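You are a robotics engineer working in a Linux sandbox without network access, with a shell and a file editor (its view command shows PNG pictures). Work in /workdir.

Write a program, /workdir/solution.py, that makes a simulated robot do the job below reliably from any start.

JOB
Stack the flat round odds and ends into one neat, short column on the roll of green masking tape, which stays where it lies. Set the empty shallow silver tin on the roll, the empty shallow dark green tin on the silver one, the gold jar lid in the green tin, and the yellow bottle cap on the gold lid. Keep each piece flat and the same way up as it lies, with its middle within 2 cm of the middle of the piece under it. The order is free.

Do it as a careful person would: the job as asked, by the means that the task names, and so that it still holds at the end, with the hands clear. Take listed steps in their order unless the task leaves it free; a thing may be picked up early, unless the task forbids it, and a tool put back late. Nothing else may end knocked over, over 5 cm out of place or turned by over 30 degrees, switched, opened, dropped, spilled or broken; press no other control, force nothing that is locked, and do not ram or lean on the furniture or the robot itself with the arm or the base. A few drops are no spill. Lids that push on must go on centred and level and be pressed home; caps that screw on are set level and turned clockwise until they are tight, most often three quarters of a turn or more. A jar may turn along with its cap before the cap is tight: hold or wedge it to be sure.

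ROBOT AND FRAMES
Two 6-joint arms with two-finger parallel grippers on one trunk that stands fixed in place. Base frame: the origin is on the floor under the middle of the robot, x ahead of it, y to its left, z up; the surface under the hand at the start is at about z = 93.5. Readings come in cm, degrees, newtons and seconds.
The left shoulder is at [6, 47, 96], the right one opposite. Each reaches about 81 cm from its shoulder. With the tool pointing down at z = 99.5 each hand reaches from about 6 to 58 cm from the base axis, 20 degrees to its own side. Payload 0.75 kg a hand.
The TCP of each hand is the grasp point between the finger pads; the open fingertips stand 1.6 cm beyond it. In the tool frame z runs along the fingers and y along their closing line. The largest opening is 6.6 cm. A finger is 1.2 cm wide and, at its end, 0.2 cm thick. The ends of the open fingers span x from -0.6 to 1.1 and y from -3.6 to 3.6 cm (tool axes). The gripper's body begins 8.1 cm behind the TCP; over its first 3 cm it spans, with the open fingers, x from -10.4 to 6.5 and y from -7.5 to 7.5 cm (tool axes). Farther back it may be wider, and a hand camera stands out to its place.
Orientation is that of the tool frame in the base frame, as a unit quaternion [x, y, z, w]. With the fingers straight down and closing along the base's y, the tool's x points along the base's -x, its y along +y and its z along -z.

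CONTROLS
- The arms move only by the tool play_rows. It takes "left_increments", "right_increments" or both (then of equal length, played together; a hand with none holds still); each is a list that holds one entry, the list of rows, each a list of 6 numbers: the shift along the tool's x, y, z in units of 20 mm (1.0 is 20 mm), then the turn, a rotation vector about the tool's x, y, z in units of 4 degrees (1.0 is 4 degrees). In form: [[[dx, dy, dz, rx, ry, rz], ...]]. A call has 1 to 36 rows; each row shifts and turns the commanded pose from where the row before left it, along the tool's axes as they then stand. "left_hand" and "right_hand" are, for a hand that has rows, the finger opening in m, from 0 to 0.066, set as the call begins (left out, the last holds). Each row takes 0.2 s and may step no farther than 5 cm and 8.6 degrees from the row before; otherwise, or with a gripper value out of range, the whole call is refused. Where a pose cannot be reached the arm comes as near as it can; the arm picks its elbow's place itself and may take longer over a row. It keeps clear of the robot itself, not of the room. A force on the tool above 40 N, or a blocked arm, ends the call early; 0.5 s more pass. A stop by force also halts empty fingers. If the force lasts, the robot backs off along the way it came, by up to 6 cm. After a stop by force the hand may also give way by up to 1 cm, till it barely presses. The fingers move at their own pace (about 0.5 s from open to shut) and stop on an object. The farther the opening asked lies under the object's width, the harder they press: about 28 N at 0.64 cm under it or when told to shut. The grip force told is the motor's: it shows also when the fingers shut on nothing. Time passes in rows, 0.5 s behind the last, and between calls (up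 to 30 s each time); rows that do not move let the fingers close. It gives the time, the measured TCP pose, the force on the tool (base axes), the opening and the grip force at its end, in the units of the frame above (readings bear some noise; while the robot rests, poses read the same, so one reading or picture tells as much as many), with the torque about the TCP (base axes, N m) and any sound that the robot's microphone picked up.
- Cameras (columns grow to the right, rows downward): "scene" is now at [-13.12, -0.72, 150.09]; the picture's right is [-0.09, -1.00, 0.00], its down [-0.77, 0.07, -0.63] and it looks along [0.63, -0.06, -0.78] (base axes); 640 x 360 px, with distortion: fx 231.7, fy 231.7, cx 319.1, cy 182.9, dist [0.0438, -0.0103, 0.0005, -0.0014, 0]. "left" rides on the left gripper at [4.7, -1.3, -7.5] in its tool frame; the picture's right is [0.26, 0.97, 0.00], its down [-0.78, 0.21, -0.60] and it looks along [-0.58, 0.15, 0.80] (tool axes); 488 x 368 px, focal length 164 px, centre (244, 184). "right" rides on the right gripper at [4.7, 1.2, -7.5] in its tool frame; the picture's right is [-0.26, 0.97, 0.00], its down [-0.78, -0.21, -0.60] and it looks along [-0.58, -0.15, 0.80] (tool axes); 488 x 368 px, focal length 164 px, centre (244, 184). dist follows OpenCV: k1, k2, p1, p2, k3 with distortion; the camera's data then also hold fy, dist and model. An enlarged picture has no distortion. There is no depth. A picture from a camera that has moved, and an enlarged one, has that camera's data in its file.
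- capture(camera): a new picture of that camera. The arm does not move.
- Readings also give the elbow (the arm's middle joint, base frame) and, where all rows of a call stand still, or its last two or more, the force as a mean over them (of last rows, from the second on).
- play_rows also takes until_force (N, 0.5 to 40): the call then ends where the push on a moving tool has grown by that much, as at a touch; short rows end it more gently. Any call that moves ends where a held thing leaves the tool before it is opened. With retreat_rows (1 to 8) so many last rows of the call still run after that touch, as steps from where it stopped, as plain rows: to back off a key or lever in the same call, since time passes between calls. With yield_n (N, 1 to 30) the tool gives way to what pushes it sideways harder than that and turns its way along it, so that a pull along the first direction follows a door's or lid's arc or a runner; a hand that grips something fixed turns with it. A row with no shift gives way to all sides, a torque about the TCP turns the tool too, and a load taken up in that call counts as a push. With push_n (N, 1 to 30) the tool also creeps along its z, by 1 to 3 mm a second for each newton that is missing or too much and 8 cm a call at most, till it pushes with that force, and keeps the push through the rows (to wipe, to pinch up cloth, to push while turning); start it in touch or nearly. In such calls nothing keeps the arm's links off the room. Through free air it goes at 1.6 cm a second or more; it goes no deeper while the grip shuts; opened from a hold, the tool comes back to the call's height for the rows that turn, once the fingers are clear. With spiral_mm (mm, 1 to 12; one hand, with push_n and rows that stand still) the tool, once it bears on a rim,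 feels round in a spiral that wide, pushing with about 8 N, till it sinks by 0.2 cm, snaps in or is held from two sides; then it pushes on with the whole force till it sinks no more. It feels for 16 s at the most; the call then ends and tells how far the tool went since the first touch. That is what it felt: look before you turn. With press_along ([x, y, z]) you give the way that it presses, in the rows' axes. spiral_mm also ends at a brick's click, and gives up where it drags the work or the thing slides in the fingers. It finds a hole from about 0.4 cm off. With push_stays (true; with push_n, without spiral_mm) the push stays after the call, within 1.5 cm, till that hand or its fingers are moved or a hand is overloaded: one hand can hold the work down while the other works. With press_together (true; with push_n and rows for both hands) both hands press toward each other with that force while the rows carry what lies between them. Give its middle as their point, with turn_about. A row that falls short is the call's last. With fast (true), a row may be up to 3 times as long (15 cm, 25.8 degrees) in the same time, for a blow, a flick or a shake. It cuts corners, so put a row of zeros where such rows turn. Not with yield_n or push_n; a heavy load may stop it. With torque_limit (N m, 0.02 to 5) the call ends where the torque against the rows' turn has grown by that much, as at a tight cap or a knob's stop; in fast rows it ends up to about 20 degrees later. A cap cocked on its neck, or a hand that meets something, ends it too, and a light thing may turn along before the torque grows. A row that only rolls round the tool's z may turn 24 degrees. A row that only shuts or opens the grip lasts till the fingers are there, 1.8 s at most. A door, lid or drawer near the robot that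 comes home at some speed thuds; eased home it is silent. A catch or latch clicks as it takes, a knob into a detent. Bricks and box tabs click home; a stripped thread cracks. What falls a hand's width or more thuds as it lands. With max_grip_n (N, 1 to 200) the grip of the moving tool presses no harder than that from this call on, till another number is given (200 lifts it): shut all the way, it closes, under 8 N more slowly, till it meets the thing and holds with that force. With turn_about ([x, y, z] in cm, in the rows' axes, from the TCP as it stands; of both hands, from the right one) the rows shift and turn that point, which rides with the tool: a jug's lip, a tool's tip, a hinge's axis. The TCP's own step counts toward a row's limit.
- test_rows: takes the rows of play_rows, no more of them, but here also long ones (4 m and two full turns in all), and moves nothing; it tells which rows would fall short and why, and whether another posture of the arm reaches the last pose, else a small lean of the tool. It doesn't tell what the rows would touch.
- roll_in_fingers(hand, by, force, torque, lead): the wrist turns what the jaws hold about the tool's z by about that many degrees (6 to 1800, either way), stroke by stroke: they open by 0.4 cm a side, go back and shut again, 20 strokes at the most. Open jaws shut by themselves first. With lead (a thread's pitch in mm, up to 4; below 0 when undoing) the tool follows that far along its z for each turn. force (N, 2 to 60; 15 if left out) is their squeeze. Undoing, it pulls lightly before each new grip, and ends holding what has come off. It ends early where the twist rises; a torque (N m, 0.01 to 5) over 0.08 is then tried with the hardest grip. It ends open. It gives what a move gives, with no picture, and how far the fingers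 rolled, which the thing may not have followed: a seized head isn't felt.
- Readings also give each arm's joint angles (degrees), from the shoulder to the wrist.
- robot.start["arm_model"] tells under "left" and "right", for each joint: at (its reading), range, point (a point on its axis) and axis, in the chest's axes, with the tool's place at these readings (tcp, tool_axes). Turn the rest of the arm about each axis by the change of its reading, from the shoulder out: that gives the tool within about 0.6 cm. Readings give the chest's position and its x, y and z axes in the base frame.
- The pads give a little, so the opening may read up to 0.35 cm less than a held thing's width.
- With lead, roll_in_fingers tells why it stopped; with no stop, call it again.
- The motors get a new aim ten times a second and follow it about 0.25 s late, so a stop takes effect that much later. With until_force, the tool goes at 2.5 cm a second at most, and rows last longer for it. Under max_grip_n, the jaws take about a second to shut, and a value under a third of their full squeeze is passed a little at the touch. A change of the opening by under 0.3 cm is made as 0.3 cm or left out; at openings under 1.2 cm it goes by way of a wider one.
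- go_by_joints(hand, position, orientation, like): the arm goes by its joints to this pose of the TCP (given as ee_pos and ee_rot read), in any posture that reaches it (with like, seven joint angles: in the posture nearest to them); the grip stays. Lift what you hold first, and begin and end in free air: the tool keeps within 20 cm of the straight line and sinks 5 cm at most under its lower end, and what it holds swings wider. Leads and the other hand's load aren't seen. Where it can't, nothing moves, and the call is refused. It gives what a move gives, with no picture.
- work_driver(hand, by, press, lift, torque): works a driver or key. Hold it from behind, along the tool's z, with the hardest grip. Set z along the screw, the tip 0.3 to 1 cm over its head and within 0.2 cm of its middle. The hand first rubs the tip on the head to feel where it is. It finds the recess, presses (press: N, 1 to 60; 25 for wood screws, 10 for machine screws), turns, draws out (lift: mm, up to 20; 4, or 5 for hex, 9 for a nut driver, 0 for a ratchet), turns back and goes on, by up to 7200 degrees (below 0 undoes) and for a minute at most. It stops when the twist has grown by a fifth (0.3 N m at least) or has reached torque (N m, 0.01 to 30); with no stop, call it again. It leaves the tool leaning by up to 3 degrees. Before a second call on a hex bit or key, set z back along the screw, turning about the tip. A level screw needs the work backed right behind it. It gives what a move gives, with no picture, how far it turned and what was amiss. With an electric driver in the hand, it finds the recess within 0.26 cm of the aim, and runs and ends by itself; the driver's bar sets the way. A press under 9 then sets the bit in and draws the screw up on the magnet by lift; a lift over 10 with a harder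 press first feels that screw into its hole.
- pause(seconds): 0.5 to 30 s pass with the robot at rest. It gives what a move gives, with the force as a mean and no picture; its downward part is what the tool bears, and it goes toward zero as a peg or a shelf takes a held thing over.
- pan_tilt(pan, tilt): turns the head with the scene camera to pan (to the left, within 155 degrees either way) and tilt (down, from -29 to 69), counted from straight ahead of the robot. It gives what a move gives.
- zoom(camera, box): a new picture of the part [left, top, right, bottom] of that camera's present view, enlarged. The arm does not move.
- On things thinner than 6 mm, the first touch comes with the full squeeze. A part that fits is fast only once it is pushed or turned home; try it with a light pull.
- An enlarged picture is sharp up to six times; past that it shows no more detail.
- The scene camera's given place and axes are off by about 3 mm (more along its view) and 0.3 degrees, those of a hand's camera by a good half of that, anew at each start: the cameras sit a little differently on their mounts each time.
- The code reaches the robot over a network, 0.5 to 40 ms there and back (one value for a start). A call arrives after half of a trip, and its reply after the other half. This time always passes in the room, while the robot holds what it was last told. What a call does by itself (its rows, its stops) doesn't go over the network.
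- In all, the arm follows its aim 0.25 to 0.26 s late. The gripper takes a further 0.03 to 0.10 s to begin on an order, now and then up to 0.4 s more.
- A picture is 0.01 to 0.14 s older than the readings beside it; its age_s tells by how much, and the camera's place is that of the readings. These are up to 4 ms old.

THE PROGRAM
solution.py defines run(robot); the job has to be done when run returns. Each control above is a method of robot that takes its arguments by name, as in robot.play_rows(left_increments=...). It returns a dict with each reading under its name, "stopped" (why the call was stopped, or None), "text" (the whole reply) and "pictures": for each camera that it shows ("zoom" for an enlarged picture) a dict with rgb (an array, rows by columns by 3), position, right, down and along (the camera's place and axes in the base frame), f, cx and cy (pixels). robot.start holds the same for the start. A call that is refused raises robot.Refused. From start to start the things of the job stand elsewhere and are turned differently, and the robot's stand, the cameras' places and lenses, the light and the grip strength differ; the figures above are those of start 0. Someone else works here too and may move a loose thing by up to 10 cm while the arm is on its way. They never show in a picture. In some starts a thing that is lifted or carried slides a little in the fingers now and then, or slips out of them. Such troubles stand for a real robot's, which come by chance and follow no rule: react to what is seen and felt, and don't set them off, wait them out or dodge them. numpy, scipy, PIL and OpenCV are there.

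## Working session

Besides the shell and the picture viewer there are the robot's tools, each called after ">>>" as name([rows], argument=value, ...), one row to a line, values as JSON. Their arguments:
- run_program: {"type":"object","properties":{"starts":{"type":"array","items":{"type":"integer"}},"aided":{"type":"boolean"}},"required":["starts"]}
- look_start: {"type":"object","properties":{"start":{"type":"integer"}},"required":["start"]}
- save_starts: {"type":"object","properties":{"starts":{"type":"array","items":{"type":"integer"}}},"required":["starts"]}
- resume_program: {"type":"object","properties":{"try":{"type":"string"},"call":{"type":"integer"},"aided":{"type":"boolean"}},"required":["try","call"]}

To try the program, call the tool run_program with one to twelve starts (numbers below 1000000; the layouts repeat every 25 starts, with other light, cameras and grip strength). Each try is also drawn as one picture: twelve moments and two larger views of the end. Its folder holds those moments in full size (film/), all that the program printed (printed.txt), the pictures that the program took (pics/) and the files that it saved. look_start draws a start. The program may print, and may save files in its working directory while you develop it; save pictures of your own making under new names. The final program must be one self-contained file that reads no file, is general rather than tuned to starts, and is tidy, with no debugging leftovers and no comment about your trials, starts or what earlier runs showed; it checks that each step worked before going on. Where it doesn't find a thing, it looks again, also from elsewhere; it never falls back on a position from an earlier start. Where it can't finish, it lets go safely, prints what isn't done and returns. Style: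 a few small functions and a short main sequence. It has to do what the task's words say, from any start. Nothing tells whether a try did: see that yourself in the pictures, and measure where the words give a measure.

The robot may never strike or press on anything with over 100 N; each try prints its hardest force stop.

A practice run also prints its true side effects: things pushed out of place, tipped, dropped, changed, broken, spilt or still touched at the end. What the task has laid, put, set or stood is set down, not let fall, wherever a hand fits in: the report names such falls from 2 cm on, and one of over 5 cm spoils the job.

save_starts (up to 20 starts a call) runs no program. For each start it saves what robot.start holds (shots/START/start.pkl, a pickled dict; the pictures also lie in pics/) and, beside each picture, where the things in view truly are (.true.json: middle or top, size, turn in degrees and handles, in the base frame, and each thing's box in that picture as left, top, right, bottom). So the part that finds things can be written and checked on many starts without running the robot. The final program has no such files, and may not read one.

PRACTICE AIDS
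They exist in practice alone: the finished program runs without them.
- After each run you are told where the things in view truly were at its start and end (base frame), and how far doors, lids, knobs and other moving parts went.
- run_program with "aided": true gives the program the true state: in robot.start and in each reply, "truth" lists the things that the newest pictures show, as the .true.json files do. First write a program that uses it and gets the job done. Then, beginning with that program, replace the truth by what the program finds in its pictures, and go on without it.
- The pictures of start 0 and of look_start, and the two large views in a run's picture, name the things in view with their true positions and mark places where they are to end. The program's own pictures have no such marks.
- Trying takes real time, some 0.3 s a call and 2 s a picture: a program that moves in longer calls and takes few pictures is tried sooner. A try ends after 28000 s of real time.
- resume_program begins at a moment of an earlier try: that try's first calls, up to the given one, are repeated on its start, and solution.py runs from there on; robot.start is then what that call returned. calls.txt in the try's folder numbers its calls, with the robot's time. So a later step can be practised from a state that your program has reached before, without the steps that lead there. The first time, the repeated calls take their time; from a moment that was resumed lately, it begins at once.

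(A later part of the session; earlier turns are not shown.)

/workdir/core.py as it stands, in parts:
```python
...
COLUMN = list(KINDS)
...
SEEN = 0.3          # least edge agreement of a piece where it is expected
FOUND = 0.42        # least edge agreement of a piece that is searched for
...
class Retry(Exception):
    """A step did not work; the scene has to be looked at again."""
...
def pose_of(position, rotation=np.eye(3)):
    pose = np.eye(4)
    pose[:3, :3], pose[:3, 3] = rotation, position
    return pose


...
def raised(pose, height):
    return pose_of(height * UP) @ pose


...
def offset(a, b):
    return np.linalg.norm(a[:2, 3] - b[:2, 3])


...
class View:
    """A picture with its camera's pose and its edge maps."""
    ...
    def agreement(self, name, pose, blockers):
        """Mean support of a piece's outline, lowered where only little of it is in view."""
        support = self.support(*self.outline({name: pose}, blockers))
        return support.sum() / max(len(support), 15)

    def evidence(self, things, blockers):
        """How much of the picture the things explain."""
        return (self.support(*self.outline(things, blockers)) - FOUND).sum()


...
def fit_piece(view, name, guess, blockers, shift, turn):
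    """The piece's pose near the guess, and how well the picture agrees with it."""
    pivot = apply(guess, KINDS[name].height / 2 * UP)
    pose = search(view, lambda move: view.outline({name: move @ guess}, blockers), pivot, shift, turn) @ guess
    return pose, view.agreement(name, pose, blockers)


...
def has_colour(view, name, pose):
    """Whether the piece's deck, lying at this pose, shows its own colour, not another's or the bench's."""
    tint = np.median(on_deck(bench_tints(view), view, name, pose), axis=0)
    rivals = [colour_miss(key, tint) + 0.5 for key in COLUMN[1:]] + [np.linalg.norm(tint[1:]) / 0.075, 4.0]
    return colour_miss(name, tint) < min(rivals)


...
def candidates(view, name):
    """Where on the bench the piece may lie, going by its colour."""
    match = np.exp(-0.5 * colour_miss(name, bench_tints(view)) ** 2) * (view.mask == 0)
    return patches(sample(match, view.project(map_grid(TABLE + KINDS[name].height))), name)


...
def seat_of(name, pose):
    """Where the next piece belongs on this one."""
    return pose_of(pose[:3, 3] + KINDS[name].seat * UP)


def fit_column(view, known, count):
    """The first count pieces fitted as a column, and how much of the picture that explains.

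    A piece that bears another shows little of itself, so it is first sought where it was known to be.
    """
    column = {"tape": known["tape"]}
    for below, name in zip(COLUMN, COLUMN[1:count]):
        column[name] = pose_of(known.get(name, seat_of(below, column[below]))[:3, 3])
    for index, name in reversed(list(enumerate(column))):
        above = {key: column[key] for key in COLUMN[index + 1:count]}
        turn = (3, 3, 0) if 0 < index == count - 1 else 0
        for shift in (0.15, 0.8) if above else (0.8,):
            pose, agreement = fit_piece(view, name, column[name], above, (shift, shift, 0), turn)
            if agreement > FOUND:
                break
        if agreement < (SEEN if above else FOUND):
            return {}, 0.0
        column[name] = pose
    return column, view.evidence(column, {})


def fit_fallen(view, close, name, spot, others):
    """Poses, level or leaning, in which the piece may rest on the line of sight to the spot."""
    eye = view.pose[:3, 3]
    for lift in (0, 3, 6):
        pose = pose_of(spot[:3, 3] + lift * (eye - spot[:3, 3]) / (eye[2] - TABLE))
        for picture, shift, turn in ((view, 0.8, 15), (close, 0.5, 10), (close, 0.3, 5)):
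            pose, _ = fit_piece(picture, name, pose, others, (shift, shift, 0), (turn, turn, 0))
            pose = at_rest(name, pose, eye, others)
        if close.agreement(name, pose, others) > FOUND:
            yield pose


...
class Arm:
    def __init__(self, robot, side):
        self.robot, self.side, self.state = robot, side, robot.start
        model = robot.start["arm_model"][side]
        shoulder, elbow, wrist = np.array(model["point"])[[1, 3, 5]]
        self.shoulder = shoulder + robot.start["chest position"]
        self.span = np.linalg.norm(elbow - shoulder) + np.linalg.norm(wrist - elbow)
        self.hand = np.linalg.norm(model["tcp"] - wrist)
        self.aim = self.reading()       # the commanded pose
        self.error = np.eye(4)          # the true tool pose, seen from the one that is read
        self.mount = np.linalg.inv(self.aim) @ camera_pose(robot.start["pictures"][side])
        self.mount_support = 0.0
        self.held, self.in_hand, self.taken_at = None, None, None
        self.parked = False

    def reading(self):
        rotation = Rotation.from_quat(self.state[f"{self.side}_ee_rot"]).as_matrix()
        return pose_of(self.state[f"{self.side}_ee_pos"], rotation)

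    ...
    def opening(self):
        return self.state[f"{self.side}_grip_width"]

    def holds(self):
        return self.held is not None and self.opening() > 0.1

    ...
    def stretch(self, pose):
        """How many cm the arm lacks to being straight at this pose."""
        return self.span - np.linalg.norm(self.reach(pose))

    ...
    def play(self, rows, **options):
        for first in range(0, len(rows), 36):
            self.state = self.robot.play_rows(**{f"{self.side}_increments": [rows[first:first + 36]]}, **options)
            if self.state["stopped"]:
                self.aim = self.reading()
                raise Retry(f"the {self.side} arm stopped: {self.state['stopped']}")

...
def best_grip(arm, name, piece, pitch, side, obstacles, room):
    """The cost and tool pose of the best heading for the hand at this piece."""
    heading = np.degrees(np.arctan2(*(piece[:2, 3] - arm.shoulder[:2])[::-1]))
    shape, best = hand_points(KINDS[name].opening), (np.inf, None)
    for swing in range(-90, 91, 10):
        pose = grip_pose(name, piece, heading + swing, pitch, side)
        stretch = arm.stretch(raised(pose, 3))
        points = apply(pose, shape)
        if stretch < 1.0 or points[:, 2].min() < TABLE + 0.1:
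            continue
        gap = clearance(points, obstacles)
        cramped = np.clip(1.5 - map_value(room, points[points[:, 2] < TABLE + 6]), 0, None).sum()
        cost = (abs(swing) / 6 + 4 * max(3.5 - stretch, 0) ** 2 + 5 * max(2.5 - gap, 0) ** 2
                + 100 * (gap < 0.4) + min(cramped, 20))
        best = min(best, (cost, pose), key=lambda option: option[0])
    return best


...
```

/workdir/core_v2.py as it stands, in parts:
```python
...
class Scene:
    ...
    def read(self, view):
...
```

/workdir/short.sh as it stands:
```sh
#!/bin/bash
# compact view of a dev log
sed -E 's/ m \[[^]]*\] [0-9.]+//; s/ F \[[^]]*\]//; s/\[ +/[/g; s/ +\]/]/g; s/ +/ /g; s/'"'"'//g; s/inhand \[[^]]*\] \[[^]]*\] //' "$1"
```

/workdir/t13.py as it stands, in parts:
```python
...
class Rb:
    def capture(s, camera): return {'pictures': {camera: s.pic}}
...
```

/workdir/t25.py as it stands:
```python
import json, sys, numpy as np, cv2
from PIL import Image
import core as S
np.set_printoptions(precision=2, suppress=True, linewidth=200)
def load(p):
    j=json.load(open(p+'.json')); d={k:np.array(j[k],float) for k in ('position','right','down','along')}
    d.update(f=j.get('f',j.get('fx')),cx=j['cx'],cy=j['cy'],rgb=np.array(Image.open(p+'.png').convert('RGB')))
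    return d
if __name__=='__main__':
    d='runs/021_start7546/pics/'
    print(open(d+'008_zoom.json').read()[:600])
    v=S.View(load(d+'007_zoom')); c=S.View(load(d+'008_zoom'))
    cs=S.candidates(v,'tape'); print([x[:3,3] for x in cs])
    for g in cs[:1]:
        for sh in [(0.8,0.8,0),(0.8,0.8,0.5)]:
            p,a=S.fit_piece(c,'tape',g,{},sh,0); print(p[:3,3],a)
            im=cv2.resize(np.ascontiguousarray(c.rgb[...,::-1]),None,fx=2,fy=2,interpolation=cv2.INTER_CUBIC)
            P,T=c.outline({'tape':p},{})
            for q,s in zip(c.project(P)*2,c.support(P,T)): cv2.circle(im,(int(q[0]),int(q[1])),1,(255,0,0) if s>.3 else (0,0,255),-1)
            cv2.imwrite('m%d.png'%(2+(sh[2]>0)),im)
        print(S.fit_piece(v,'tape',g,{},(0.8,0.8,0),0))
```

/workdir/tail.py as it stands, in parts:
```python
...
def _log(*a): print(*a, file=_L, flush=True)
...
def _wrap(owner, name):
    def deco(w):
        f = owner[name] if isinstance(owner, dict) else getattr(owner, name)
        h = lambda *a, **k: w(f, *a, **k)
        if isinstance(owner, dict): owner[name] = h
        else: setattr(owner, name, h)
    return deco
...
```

View /workdir/m.png

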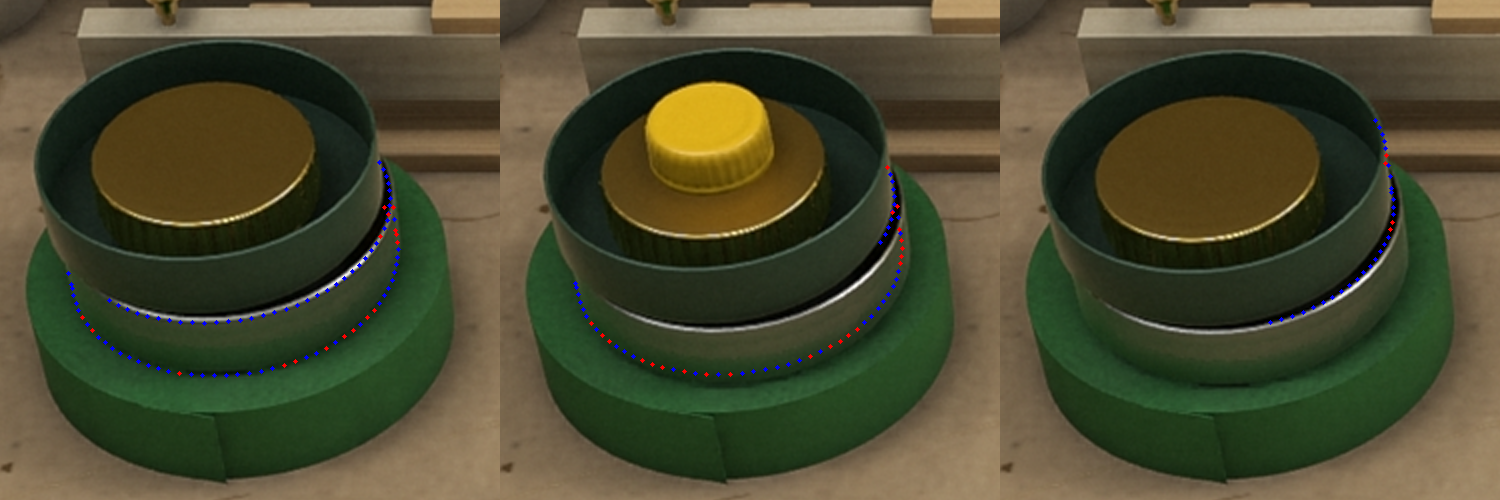

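```bash
cd /workdir && python3 - <<'E'
s=open('core.py').read()
a=s[s.index('def fit_column'):s.index('def fit_fallen')]
b='''def fit_column(view, known, count):
    """The first count pieces fitted as a column, and how much of the picture that explains.

    A piece that bears another shows little of itself, so it is sought both at and around its known
    place, and the fit that best suits the whole column counts.
    """
    column = {"tape": known["tape"]}
    for below, name in zip(COLUMN, COLUMN[1:count]):
        column[name] = pose_of(known.get(name, seat_of(below, column[below]))[:3, 3])
    for index, name in reversed(list(enumerate(column))):
        above = {key: column[key] for key in COLUMN[index + 1:count]}
        turn = (3, 3, 0) if 0 < index == count - 1 else 0
        fits = [fit_piece(view, name, column[name], above, (shift, shift, 0), turn)
                for shift in ((0.12, 0.3, 0.8) if above else (0.8,))]
        column[name], agreement = max(fits, key=lambda fit: view.evidence({**column, name: fit[0]}, {}))
        if agreement < (SEEN if above else FOUND):
            return {}, 0.0
    return column, view.evidence(column, {})


'''
open('core.py','w').write(s.replace(a,b))
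E
cat > t30.py <<'E'
import glob, os, sys, time, pickle, numpy as np
from multiprocessing import Pool
import core as N, core_v6 as O
from t25 import load
def replay(S,d):
    d+='/pics/'; v=S.View(load(d+'007_zoom')); c=S.View(load(d+'008_zoom'))
    q,b=S.fit_piece(c,'tape',S.candidates(v,'tape')[0],{},0.9,0); rise=S.TABLE-q[2,3]
    known={'tape':S.raised(q,rise)}; out=[]
    for f in sorted(glob.glob(d+'*_scene.png'))[2:]:
        n=int(os.path.basename(f)[:3]); v,c=(S.View(load(d+'%03d_zoom'%(n+k))) for k in (1,2))
        for x in (v,c): x.pose=S.raised(x.pose,rise)
        fits=[]
        for count,top in enumerate(S.COLUMN[:len(known)+1],1):
            if count<len(known)-1: continue
            col,sc=S.fit_column(c,known,count)
            if col and (top=='tape' or S.has_colour(v,top,col[top])): fits.append((sc,col))
        if fits: known=max(fits,key=lambda f:f[0])[1]
        out.append((n,known if fits else {}, {k:c.agreement(k,p,known) for k,p in known.items()}))
    return out
def one(d):
    r=[]
    for S in (O,N): t=time.process_time(); r.append(replay(S,d)); r.append(time.process_time()-t)
    return d,r
if __name__=='__main__':
    ds=[d for d in sorted(glob.glob('runs/0[23]*_start*')) if d[5:8] in ('020','021','029','030') and not d.endswith(('7338','7546'))]
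    pickle.dump(Pool(2).map(one,ds,1),open('col.pkl','wb'))
E
OMP_NUM_THREADS=1 OPENBLAS_NUM_THREADS=1 timeout 560 python3 t30.py; cat > t31.py <<'E'
import pickle,numpy as np, core as S
R=pickle.load(open('col.pkl','rb')); n=0; worst=[0,0]; low=[1,1]
off=lambda c:[round(float(S.offset(c[a],c[b])),2) for a,b in zip(c,list(c)[1:])]
for d,(o,to,w,tw) in R:
    for (k,a,ga),(_,b,gb) in zip(o,w):
        n+=1
        for i,(c,g) in enumerate(((a,ga),(b,gb))): worst[i]=max([worst[i]]+off(c)); low[i]=min([low[i]]+list(g.values()))
        if len(a)!=len(b) or any(S.offset(a[x],b[x])>0.2 for x in a): print(d[5:],k,'old',off(a),'new',off(b))
print(n,'surveys; worst offset',worst,'least agreement',np.round(low,2),'cpu',round(sum(r[1][1] for r in R)),round(sum(r[1][3] for r in R)))
E
python3 t31.py
cat > solution.py <<'E'
def run(robot):
    print(robot.start["text"][:520])
    r = robot.pause(seconds=1); print(r["left_wrist_force"], r["left_joint angles"], [(t["name"], t["centre"], t["tilt"]) for t in r.get("truth") or [] if "green" in t["name"]])
    r = robot.capture(camera="left"); print([(t["name"], t["centre"], t["tilt"]) for t in r.get("truth") or [] if "green" in t["name"] or "cradle" in t["name"]])
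E
```

```text
multiprocessing.pool.RemoteTraceback: 
"""
Traceback (most recent call last):
  File "/workdir/t30.py", line 22, in one
    for S in (O,N): t=time.process_time(); r.append(replay(S,d)); r.append(time.process_time()-t)
                                                    ~~~~~~^^^^^
  File "/workdir/t30.py", line 6, in replay
    d+='/pics/'; v=S.View(load(d+'007_zoom')); c=S.View(load(d+'008_zoom'))
                                                        ~~~~^^^^^^^^^^^^^^
  File "/workdir/t25.py", line 6, in load
    j=json.load(open(p+'.json')); d={k:np.array(j[k],float) for k in ('position','right','down','along')}
                ~~~~^^^^^^^^^^^
FileNotFoundError: [Errno 2] No such file or directory: 'runs/020_start7026/pics/008_zoom.json'
"""

The above exception was the direct cause of the following exception:

Traceback (most recent call last):
  File "/workdir/t30.py", line 26, in <module>
    pickle.dump(Pool(2).map(one,ds,1),open('col.pkl','wb'))
                ~~~~~~~~~~~^^^^^^^^^^
FileNotFoundError: [Errno 2] No such file or directory: 'runs/020_start7026/pics/008_zoom.json'
Traceback (most recent call last):
  File "/workdir/t31.py", line 2, in <module>
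    R=pickle.load(open('col.pkl','rb')); n=0; worst=[0,0]; low=[1,1]
                  ~~~~^^^^^^^^^^^^^^^^
FileNotFoundError: [Errno 2] No such file or directory: 'col.pkl'
```

>>> resume_program(try="030_start9183", call=59, aided=true)

```text
start 9183: the program ran to its end; ended at 77 s after 2 calls; force stops 1, the hardest at 40 N; side effects: pin tin is still touched; picture: runs/031_start9183/film.png
truly, at the start (base frame, cm): tin of key leads middle [46.5, 44.8, 94.5], turned -170.0 degrees; masking tape middle [52.0, 15.0, 94.7], turned -90.0 degrees; green tin middle [51.8, -8.3, 94.5], turned -164.0 degrees; lid middle [43.0, 23.0, 94.2], turned -90.0 degrees; lid middle [43.0, 7.0, 94.1], turned -90.0 degrees; mixing cup middle [67.0, 26.0, 97.8], turned -90.0 degrees; white keytop middle [70.0, -45.5, 95.6], turned -90.0 degrees; white keytop middle [70.0, -49.0, 95.6], turned -90.0 degrees; white keytop middle [70.0, -42.0, 95.6], turned -90.0 degrees; white keytop middle [70.0, -52.5, 95.6], turned -90.0 degrees; white keytop middle [70.0, -38.5, 95.6], turned -90.0 degrees; white keytop middle [70.0, -56.0, 95.6], turned -90.0 degrees; white keytop middle [70.0, -35.0, 95.6], turned -90.0 degrees; white keytop middle [70.0, -59.5, 95.6], turned -90.0 degrees
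truly, at the end (base frame, cm): tin of key leads middle [52.2, 14.9, 97.0], turned 157.0 degrees; masking tape middle [52.0, 15.0, 94.7], turned -90.0 degrees; green tin middle [51.2, -7.8, 96.4], turned -157.0 degrees; lid middle [43.0, 23.0, 94.2], turned -90.0 degrees; lid middle [43.0, 7.0, 94.1], turned -90.0 degrees; loose bare key middle [60.5, -2.3, 97.3], turned -90.0 degrees; loose bare key middle [63.8, -2.3, 97.3], turned -90.0 degrees; key cradle middle [63.8, -3.5, 95.1], turned -90.0 degrees; loose bare key middle [67.1, -2.3, 97.3], turned -90.0 degrees; glue pot switch middle [71.4, 8.3, 98.2], turned to -14.0 degrees (shut -14.0, open 14.0); white keytop middle [70.0, -35.0, 95.6], turned -90.0 degrees; white keytop middle [70.0, -38.5, 95.6], turned -90.0 degrees; pencil middle [82.5, -16.0, 93.9], turned -82.0 degrees; brush jar middle [85.0, -3.5, 97.7], turned -90.0 degrees; glue brush middle [85.0, -5.7, 103.2], turned -90.0 degrees; electric glue pot middle [80.7, 10.0, 99.7], turned -90.0 degrees
truly, parts that move: glue pot switch turns from -14 (shut) to 14 (open) degrees: -14 at the start, -14 to -14 on the way, -14 at the end
time_s: 75.1
left_ee_pos: [47.42, -10.05, 97.22]
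left_ee_rot: [0.493, 0.785, -0.162, 0.337]
left_wrist_force: [-13.6, 18.0, -5.7]
left_mean force: [16.35, -21.97, -0.6]
left_moment: [-0.2, -0.25, 0.03]
left_grip_width: 0.26
left_grip_force: 33.0
left_joint angles: [53.1, 49.5, 0.0, 39.4, 4.5, 47.4, -12.9]
left_elbow: [22.0, 25.71, 111.01]
right_ee_pos: [30.1, -47.0, 117.74]
right_ee_rot: [0.001, 1.0, -0.001, -0.004]
right_wrist_force: [-0.7, 0.6, -1.8]
right_mean force: [-0.87, -0.13, -0.36]
right_moment: [0.0, -0.
[-6.3, 8.3, -2.6] [53.1, 49.5, 0.0, 39.3, 4.5, 47.4, -12.9] [('green tin', [51.2, -7.8, 96.4], 4)]
[('green tin', [51.2, -7.8, 96.4], 4), ('key cradle', [63.8, -3.5, 95.1], 0)]
```

```bash
cd /workdir && python3 - <<'E'
s=open('core.py').read()
def rep(a,b):
    global s
    assert s.count(a)==1,a
    s=s.replace(a,b)
rep('''        self.held, self.in_hand, self.taken_at = None, None, None
''','''        self.reserve = 3.5              # the stretch that plans try to leave the arm
        self.held, self.in_hand, self.taken_at = None, None, None
''')
rep('''                self.aim = self.reading()
                raise Retry(f"the {self.side} arm stopped''','''                self.aim = self.reading()
                if "force" in self.state["stopped"]:    # a nearly straight arm reads its friction as a push
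                    self.reserve = min(self.reserve + 1.5, 6.5)
                raise Retry(f"the {self.side} arm stopped''')
rep("4 * max(3.5 - stretch, 0) ** 2","4 * max(arm.reserve - stretch, 0) ** 2")
open('core.py','w').write(s)
E
cp core.py solution.py
sed -i "s/and not d.endswith(('7338','7546'))/and not d.endswith(('7338','7546')) and os.path.exists(d+'\/pics\/008_zoom.png')/" t30.py
OMP_NUM_THREADS=1 OPENBLAS_NUM_THREADS=1 timeout 560 python3 t30.py; python3 t31.py
```

```text
029_start8046 140 old [0.08, 0.36, 0.1] new [0.14, 0.14, 0.1]
029_start8131 97 old [0.27, 0.37] new [0.38, 0.12]
029_start8131 145 old [0.28, 0.46, 0.44] new [0.4, 0.2, 0.43]
029_start8131 187 old [0.29, 0.47, 0.36, 0.43] new [0.41, 0.2, 0.35, 0.43]
029_start8168 148 old [0.16, 0.09, 0.04] new [0.25, 0.32, 0.03]
029_start8168 188 old [0.16, 0.09, 0.11, 0.25] new [0.21, 0.33, 0.09, 0.2]
029_start8315 180 old [0.19, 0.59, 0.22, 0.29] new [0.19, 0.58, 0.34, 0.48]
030_start9000 194 old [0.2, 0.19, 0.11, 0.26] new [0.33, 0.32, 0.27, 0.45]
030_start9052 99 old [0.23, 0.42] new [0.12, 0.19]
030_start9052 125 old [0.23, 0.42] new [0.13, 0.18]
030_start9052 170 old [0.23, 0.44, 0.12] new [0.14, 0.21, 0.12]
030_start9052 212 old [0.25, 0.47, 0.26, 0.44] new [0.23, 0.24, 0.26, 0.44]
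030_start9078 221 old [1.58, 1.76, 0.12, 0.17] new [0.07, 0.23, 0.13, 0.18]
030_start9078 263 old [1.72, 2.0, 0.23] new [0.5, 0.3, 0.23]
030_start9078 303 old [1.74, 2.12] new [0.51, 0.37]
178 surveys; worst offset [2.12, 0.7] least agreement [0.47 0.42] cpu 107 213
```

```bash
cd /workdir && cat > stop.py <<'E'

@_wrap(Arm, 'travel')
def _(f, arm, *g, **k):
    f(arm, *g, **k)
    if arm.held and k.get('pace') == 0.7 and arm.holds() and arm.opening() < 1 and arm.stretch(arm.aim) < 4.2 and _S.setdefault('stops', 0) < 3:
        _S['stops'] += 1; _log('FAULT stop', arm.stretch(arm.aim)); real = arm.robot
        class Once:
            def play_rows(s, **kw): return {**real.play_rows(**kw), 'stopped': 'the force on the tool passed its limit (faked)'}
        arm.robot = Once()
        try: arm.play([[0.0] * 6])
        finally: arm.robot = real
E
cat core.py tail.py stop.py > solution.py
```

```text
(no output)
```

>>> run_program(starts=[9183], aided=true)

```text
start 9183: the program ran to its end; ended at 377 s after 273 calls; force stops 2, the hardest at 40 N; side effects: none; picture: runs/032_start9183/film.png
truly, at the start (base frame, cm): tin of key leads middle [46.5, 44.8, 94.5], turned -170.0 degrees; masking tape middle [52.0, 15.0, 94.7], turned -90.0 degrees; green tin middle [51.8, -8.3, 94.5], turned -164.0 degrees; lid middle [43.0, 23.0, 94.2], turned -90.0 degrees; lid middle [43.0, 7.0, 94.1], turned -90.0 degrees; mixing cup middle [67.0, 26.0, 97.8], turned -90.0 degrees; white keytop middle [70.0, -45.5, 95.6], turned -90.0 degrees; white keytop middle [70.0, -49.0, 95.6], turned -90.0 degrees; white keytop middle [70.0, -42.0, 95.6], turned -90.0 degrees; white keytop middle [70.0, -52.5, 95.6], turned -90.0 degrees; white keytop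 middle [70.0, -38.5, 95.6], turned -90.0 degrees; white keytop middle [70.0, -56.0, 95.6], turned -90.0 degrees; white keytop middle [70.0, -35.0, 95.6], turned -90.0 degrees; white keytop middle [70.0, -59.5, 95.6], turned -90.0 degrees
truly, at the end (base frame, cm): tin of key leads middle [51.8, 15.1, 97.0], turned 157.0 degrees; masking tape middle [52.0, 15.0, 94.7], turned -90.0 degrees; green tin middle [51.2, 14.9, 99.0], turned -150.0 degrees; lid middle [51.3, 14.9, 99.1], turned -92.0 degrees; lid middle [51.5, 14.8, 100.5], turned -95.0 degrees; polishing rag middle [46.2, 69.5, 93.8], its own corners [[35.1, 78.2, 93.8], [37.8, 58.5, 94.1], [57.3, 61.1, 93.9], [54.9, 80.5, 93.8]], 100% lying open; white keytop middle [70.0, -45.5, 95.6], turned -90.0 degrees; white keytop middle [70.0, -49.0, 95.6], turned -90.0 degrees; white keytop middle [70.0, -42.0, 95.6], turned -90.0 degrees; white keytop middle [70.0, -52.5, 95.6], turned -90.0 degrees; sanding block middle [65.0, 63.0, 95.0], turned -10.0 degrees; white keytop middle [70.0, -38.5, 95.6], turned -90.0 degrees; white keytop middle [70.0, -56.0, 95.6], turned -90.0 degrees
truly, parts that move: kitchen scale tare button slides from 0 (shut) to 2 (open) mm: -0 at the start, -0 to -0 on the way, -0 at the end; glue pot switch turns from -14 (shut) to 14 (open) degrees: -14 at the start, -14 to -14 on the way, -14 at the end; jacket thermometer needle turns from 0 (shut) to 270 (open) degrees: 0 at the start, 0 to 0 on the way, 0 at the end
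Looking again: the left arm stopped: the force on the tool passed its limit (faked)
Looking again: the left arm stopped: stopped in row 7 (left hand): the force on the tool passed its limit at 40 N (the readings are from after the stop); the commanded pose is now the measured one
Looking again: the left arm stopped: stopped in row 3 (left hand): the force on the tool passed its limit at 40 N (the readings are from after the stop); the commanded pose is now the measured one
Looking again: the right arm stopped: the force on the tool passed its limit (faked)
The column is complete.
```

```bash
cd /workdir && ./short.sh runs/032_start9183/dev.txt | grep -E "PLAN|FAULT|RETRY|STOP|ALONG|cpu" | sed -E 's/\{.*//' | cut -c1-170; cp core.py solution.py; cp core.py core_v7.py
```

```text
PLAN silver tin left cost 1 take [46.18 40.72 96.] [-2.87 15.] put [49.64 11.82 98.5] [-34.52 15.] goal [52.07 15.33 96.]
 ALONG#37 silver tin False along 0.36 behind 0.57 
PLAN green tin left cost 38 take [47.69 -9.44 96.1] [-60.21 45.] put [48.76 12.28 100.6] [-34.64 45.] goal [51.75 15.4 98.]
FAULT stop 1.5607944756277021
RETRY the left arm stopped: the force on the tool passed its limit (faked)
 STOP 69 stopped in row 7 (left hand): the force on the tool passed its limit at 40 N (the readings are from after the stop); the commanded pose is now the measured one t
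RETRY the left arm stopped: stopped in row 7 (left hand): the force on the tool passed its limit at 40 N (the readings are from after the stop); the commanded pose is now
 STOP 72 stopped in row 3 (left hand): the force on the tool passed its limit at 40 N (the readings are from after the stop); the commanded pose is now the measured one t
RETRY the left arm stopped: stopped in row 3 (left hand): the force on the tool passed its limit at 40 N (the readings are from after the stop); the commanded pose is now
 ALONG#80 green tin False along 0.40 behind 0.71 
PLAN green tin right cost 40 take [48.9 -4.87 96.18] [40.4 20.] put [39.59 1.57 96.18] [51.18 20.] goal [43. -1. 93.5]
FAULT stop 3.3682304816398627
RETRY the right arm stopped: the force on the tool passed its limit (faked)
 ALONG#110 green tin False along 0.18 behind 0.68 
PLAN green tin right cost 44 take [48.63 -4.68 96.19] [40.71 25.] put [40. 2.05 96.19] [41.18 25.] goal [43. -1. 93.5]
 ALONG#150 green tin False along 0.41 behind 0.69 
PLAN green tin left cost 14 take [46.18 2. 96.19] [-52.3 30.] put [53.87 19.08 100.69] [-34.68 30.] goal [51.74 15.36 98.]
 ALONG#191 green tin False along 0.40 behind 0.71 
PLAN jar lid left cost 5 take [42.71 23.36 96.29] [-32.79 25.] put [51.49 15.45 101.19] [-34.75 25.] goal [51.7 15.3 98.4]
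 ALONG#231 jar lid False along 0.46 behind 0.76 
PLAN bottle cap left cost 8 take [42.83 7.41 95.89] [-26.99 25.] put [51.19 15.19 102.29] [-35.15 25.] goal [51.39 15.04 99.9]
 ALONG#266 bottle cap False along 0.35 behind 0.64 
cpu 31
```

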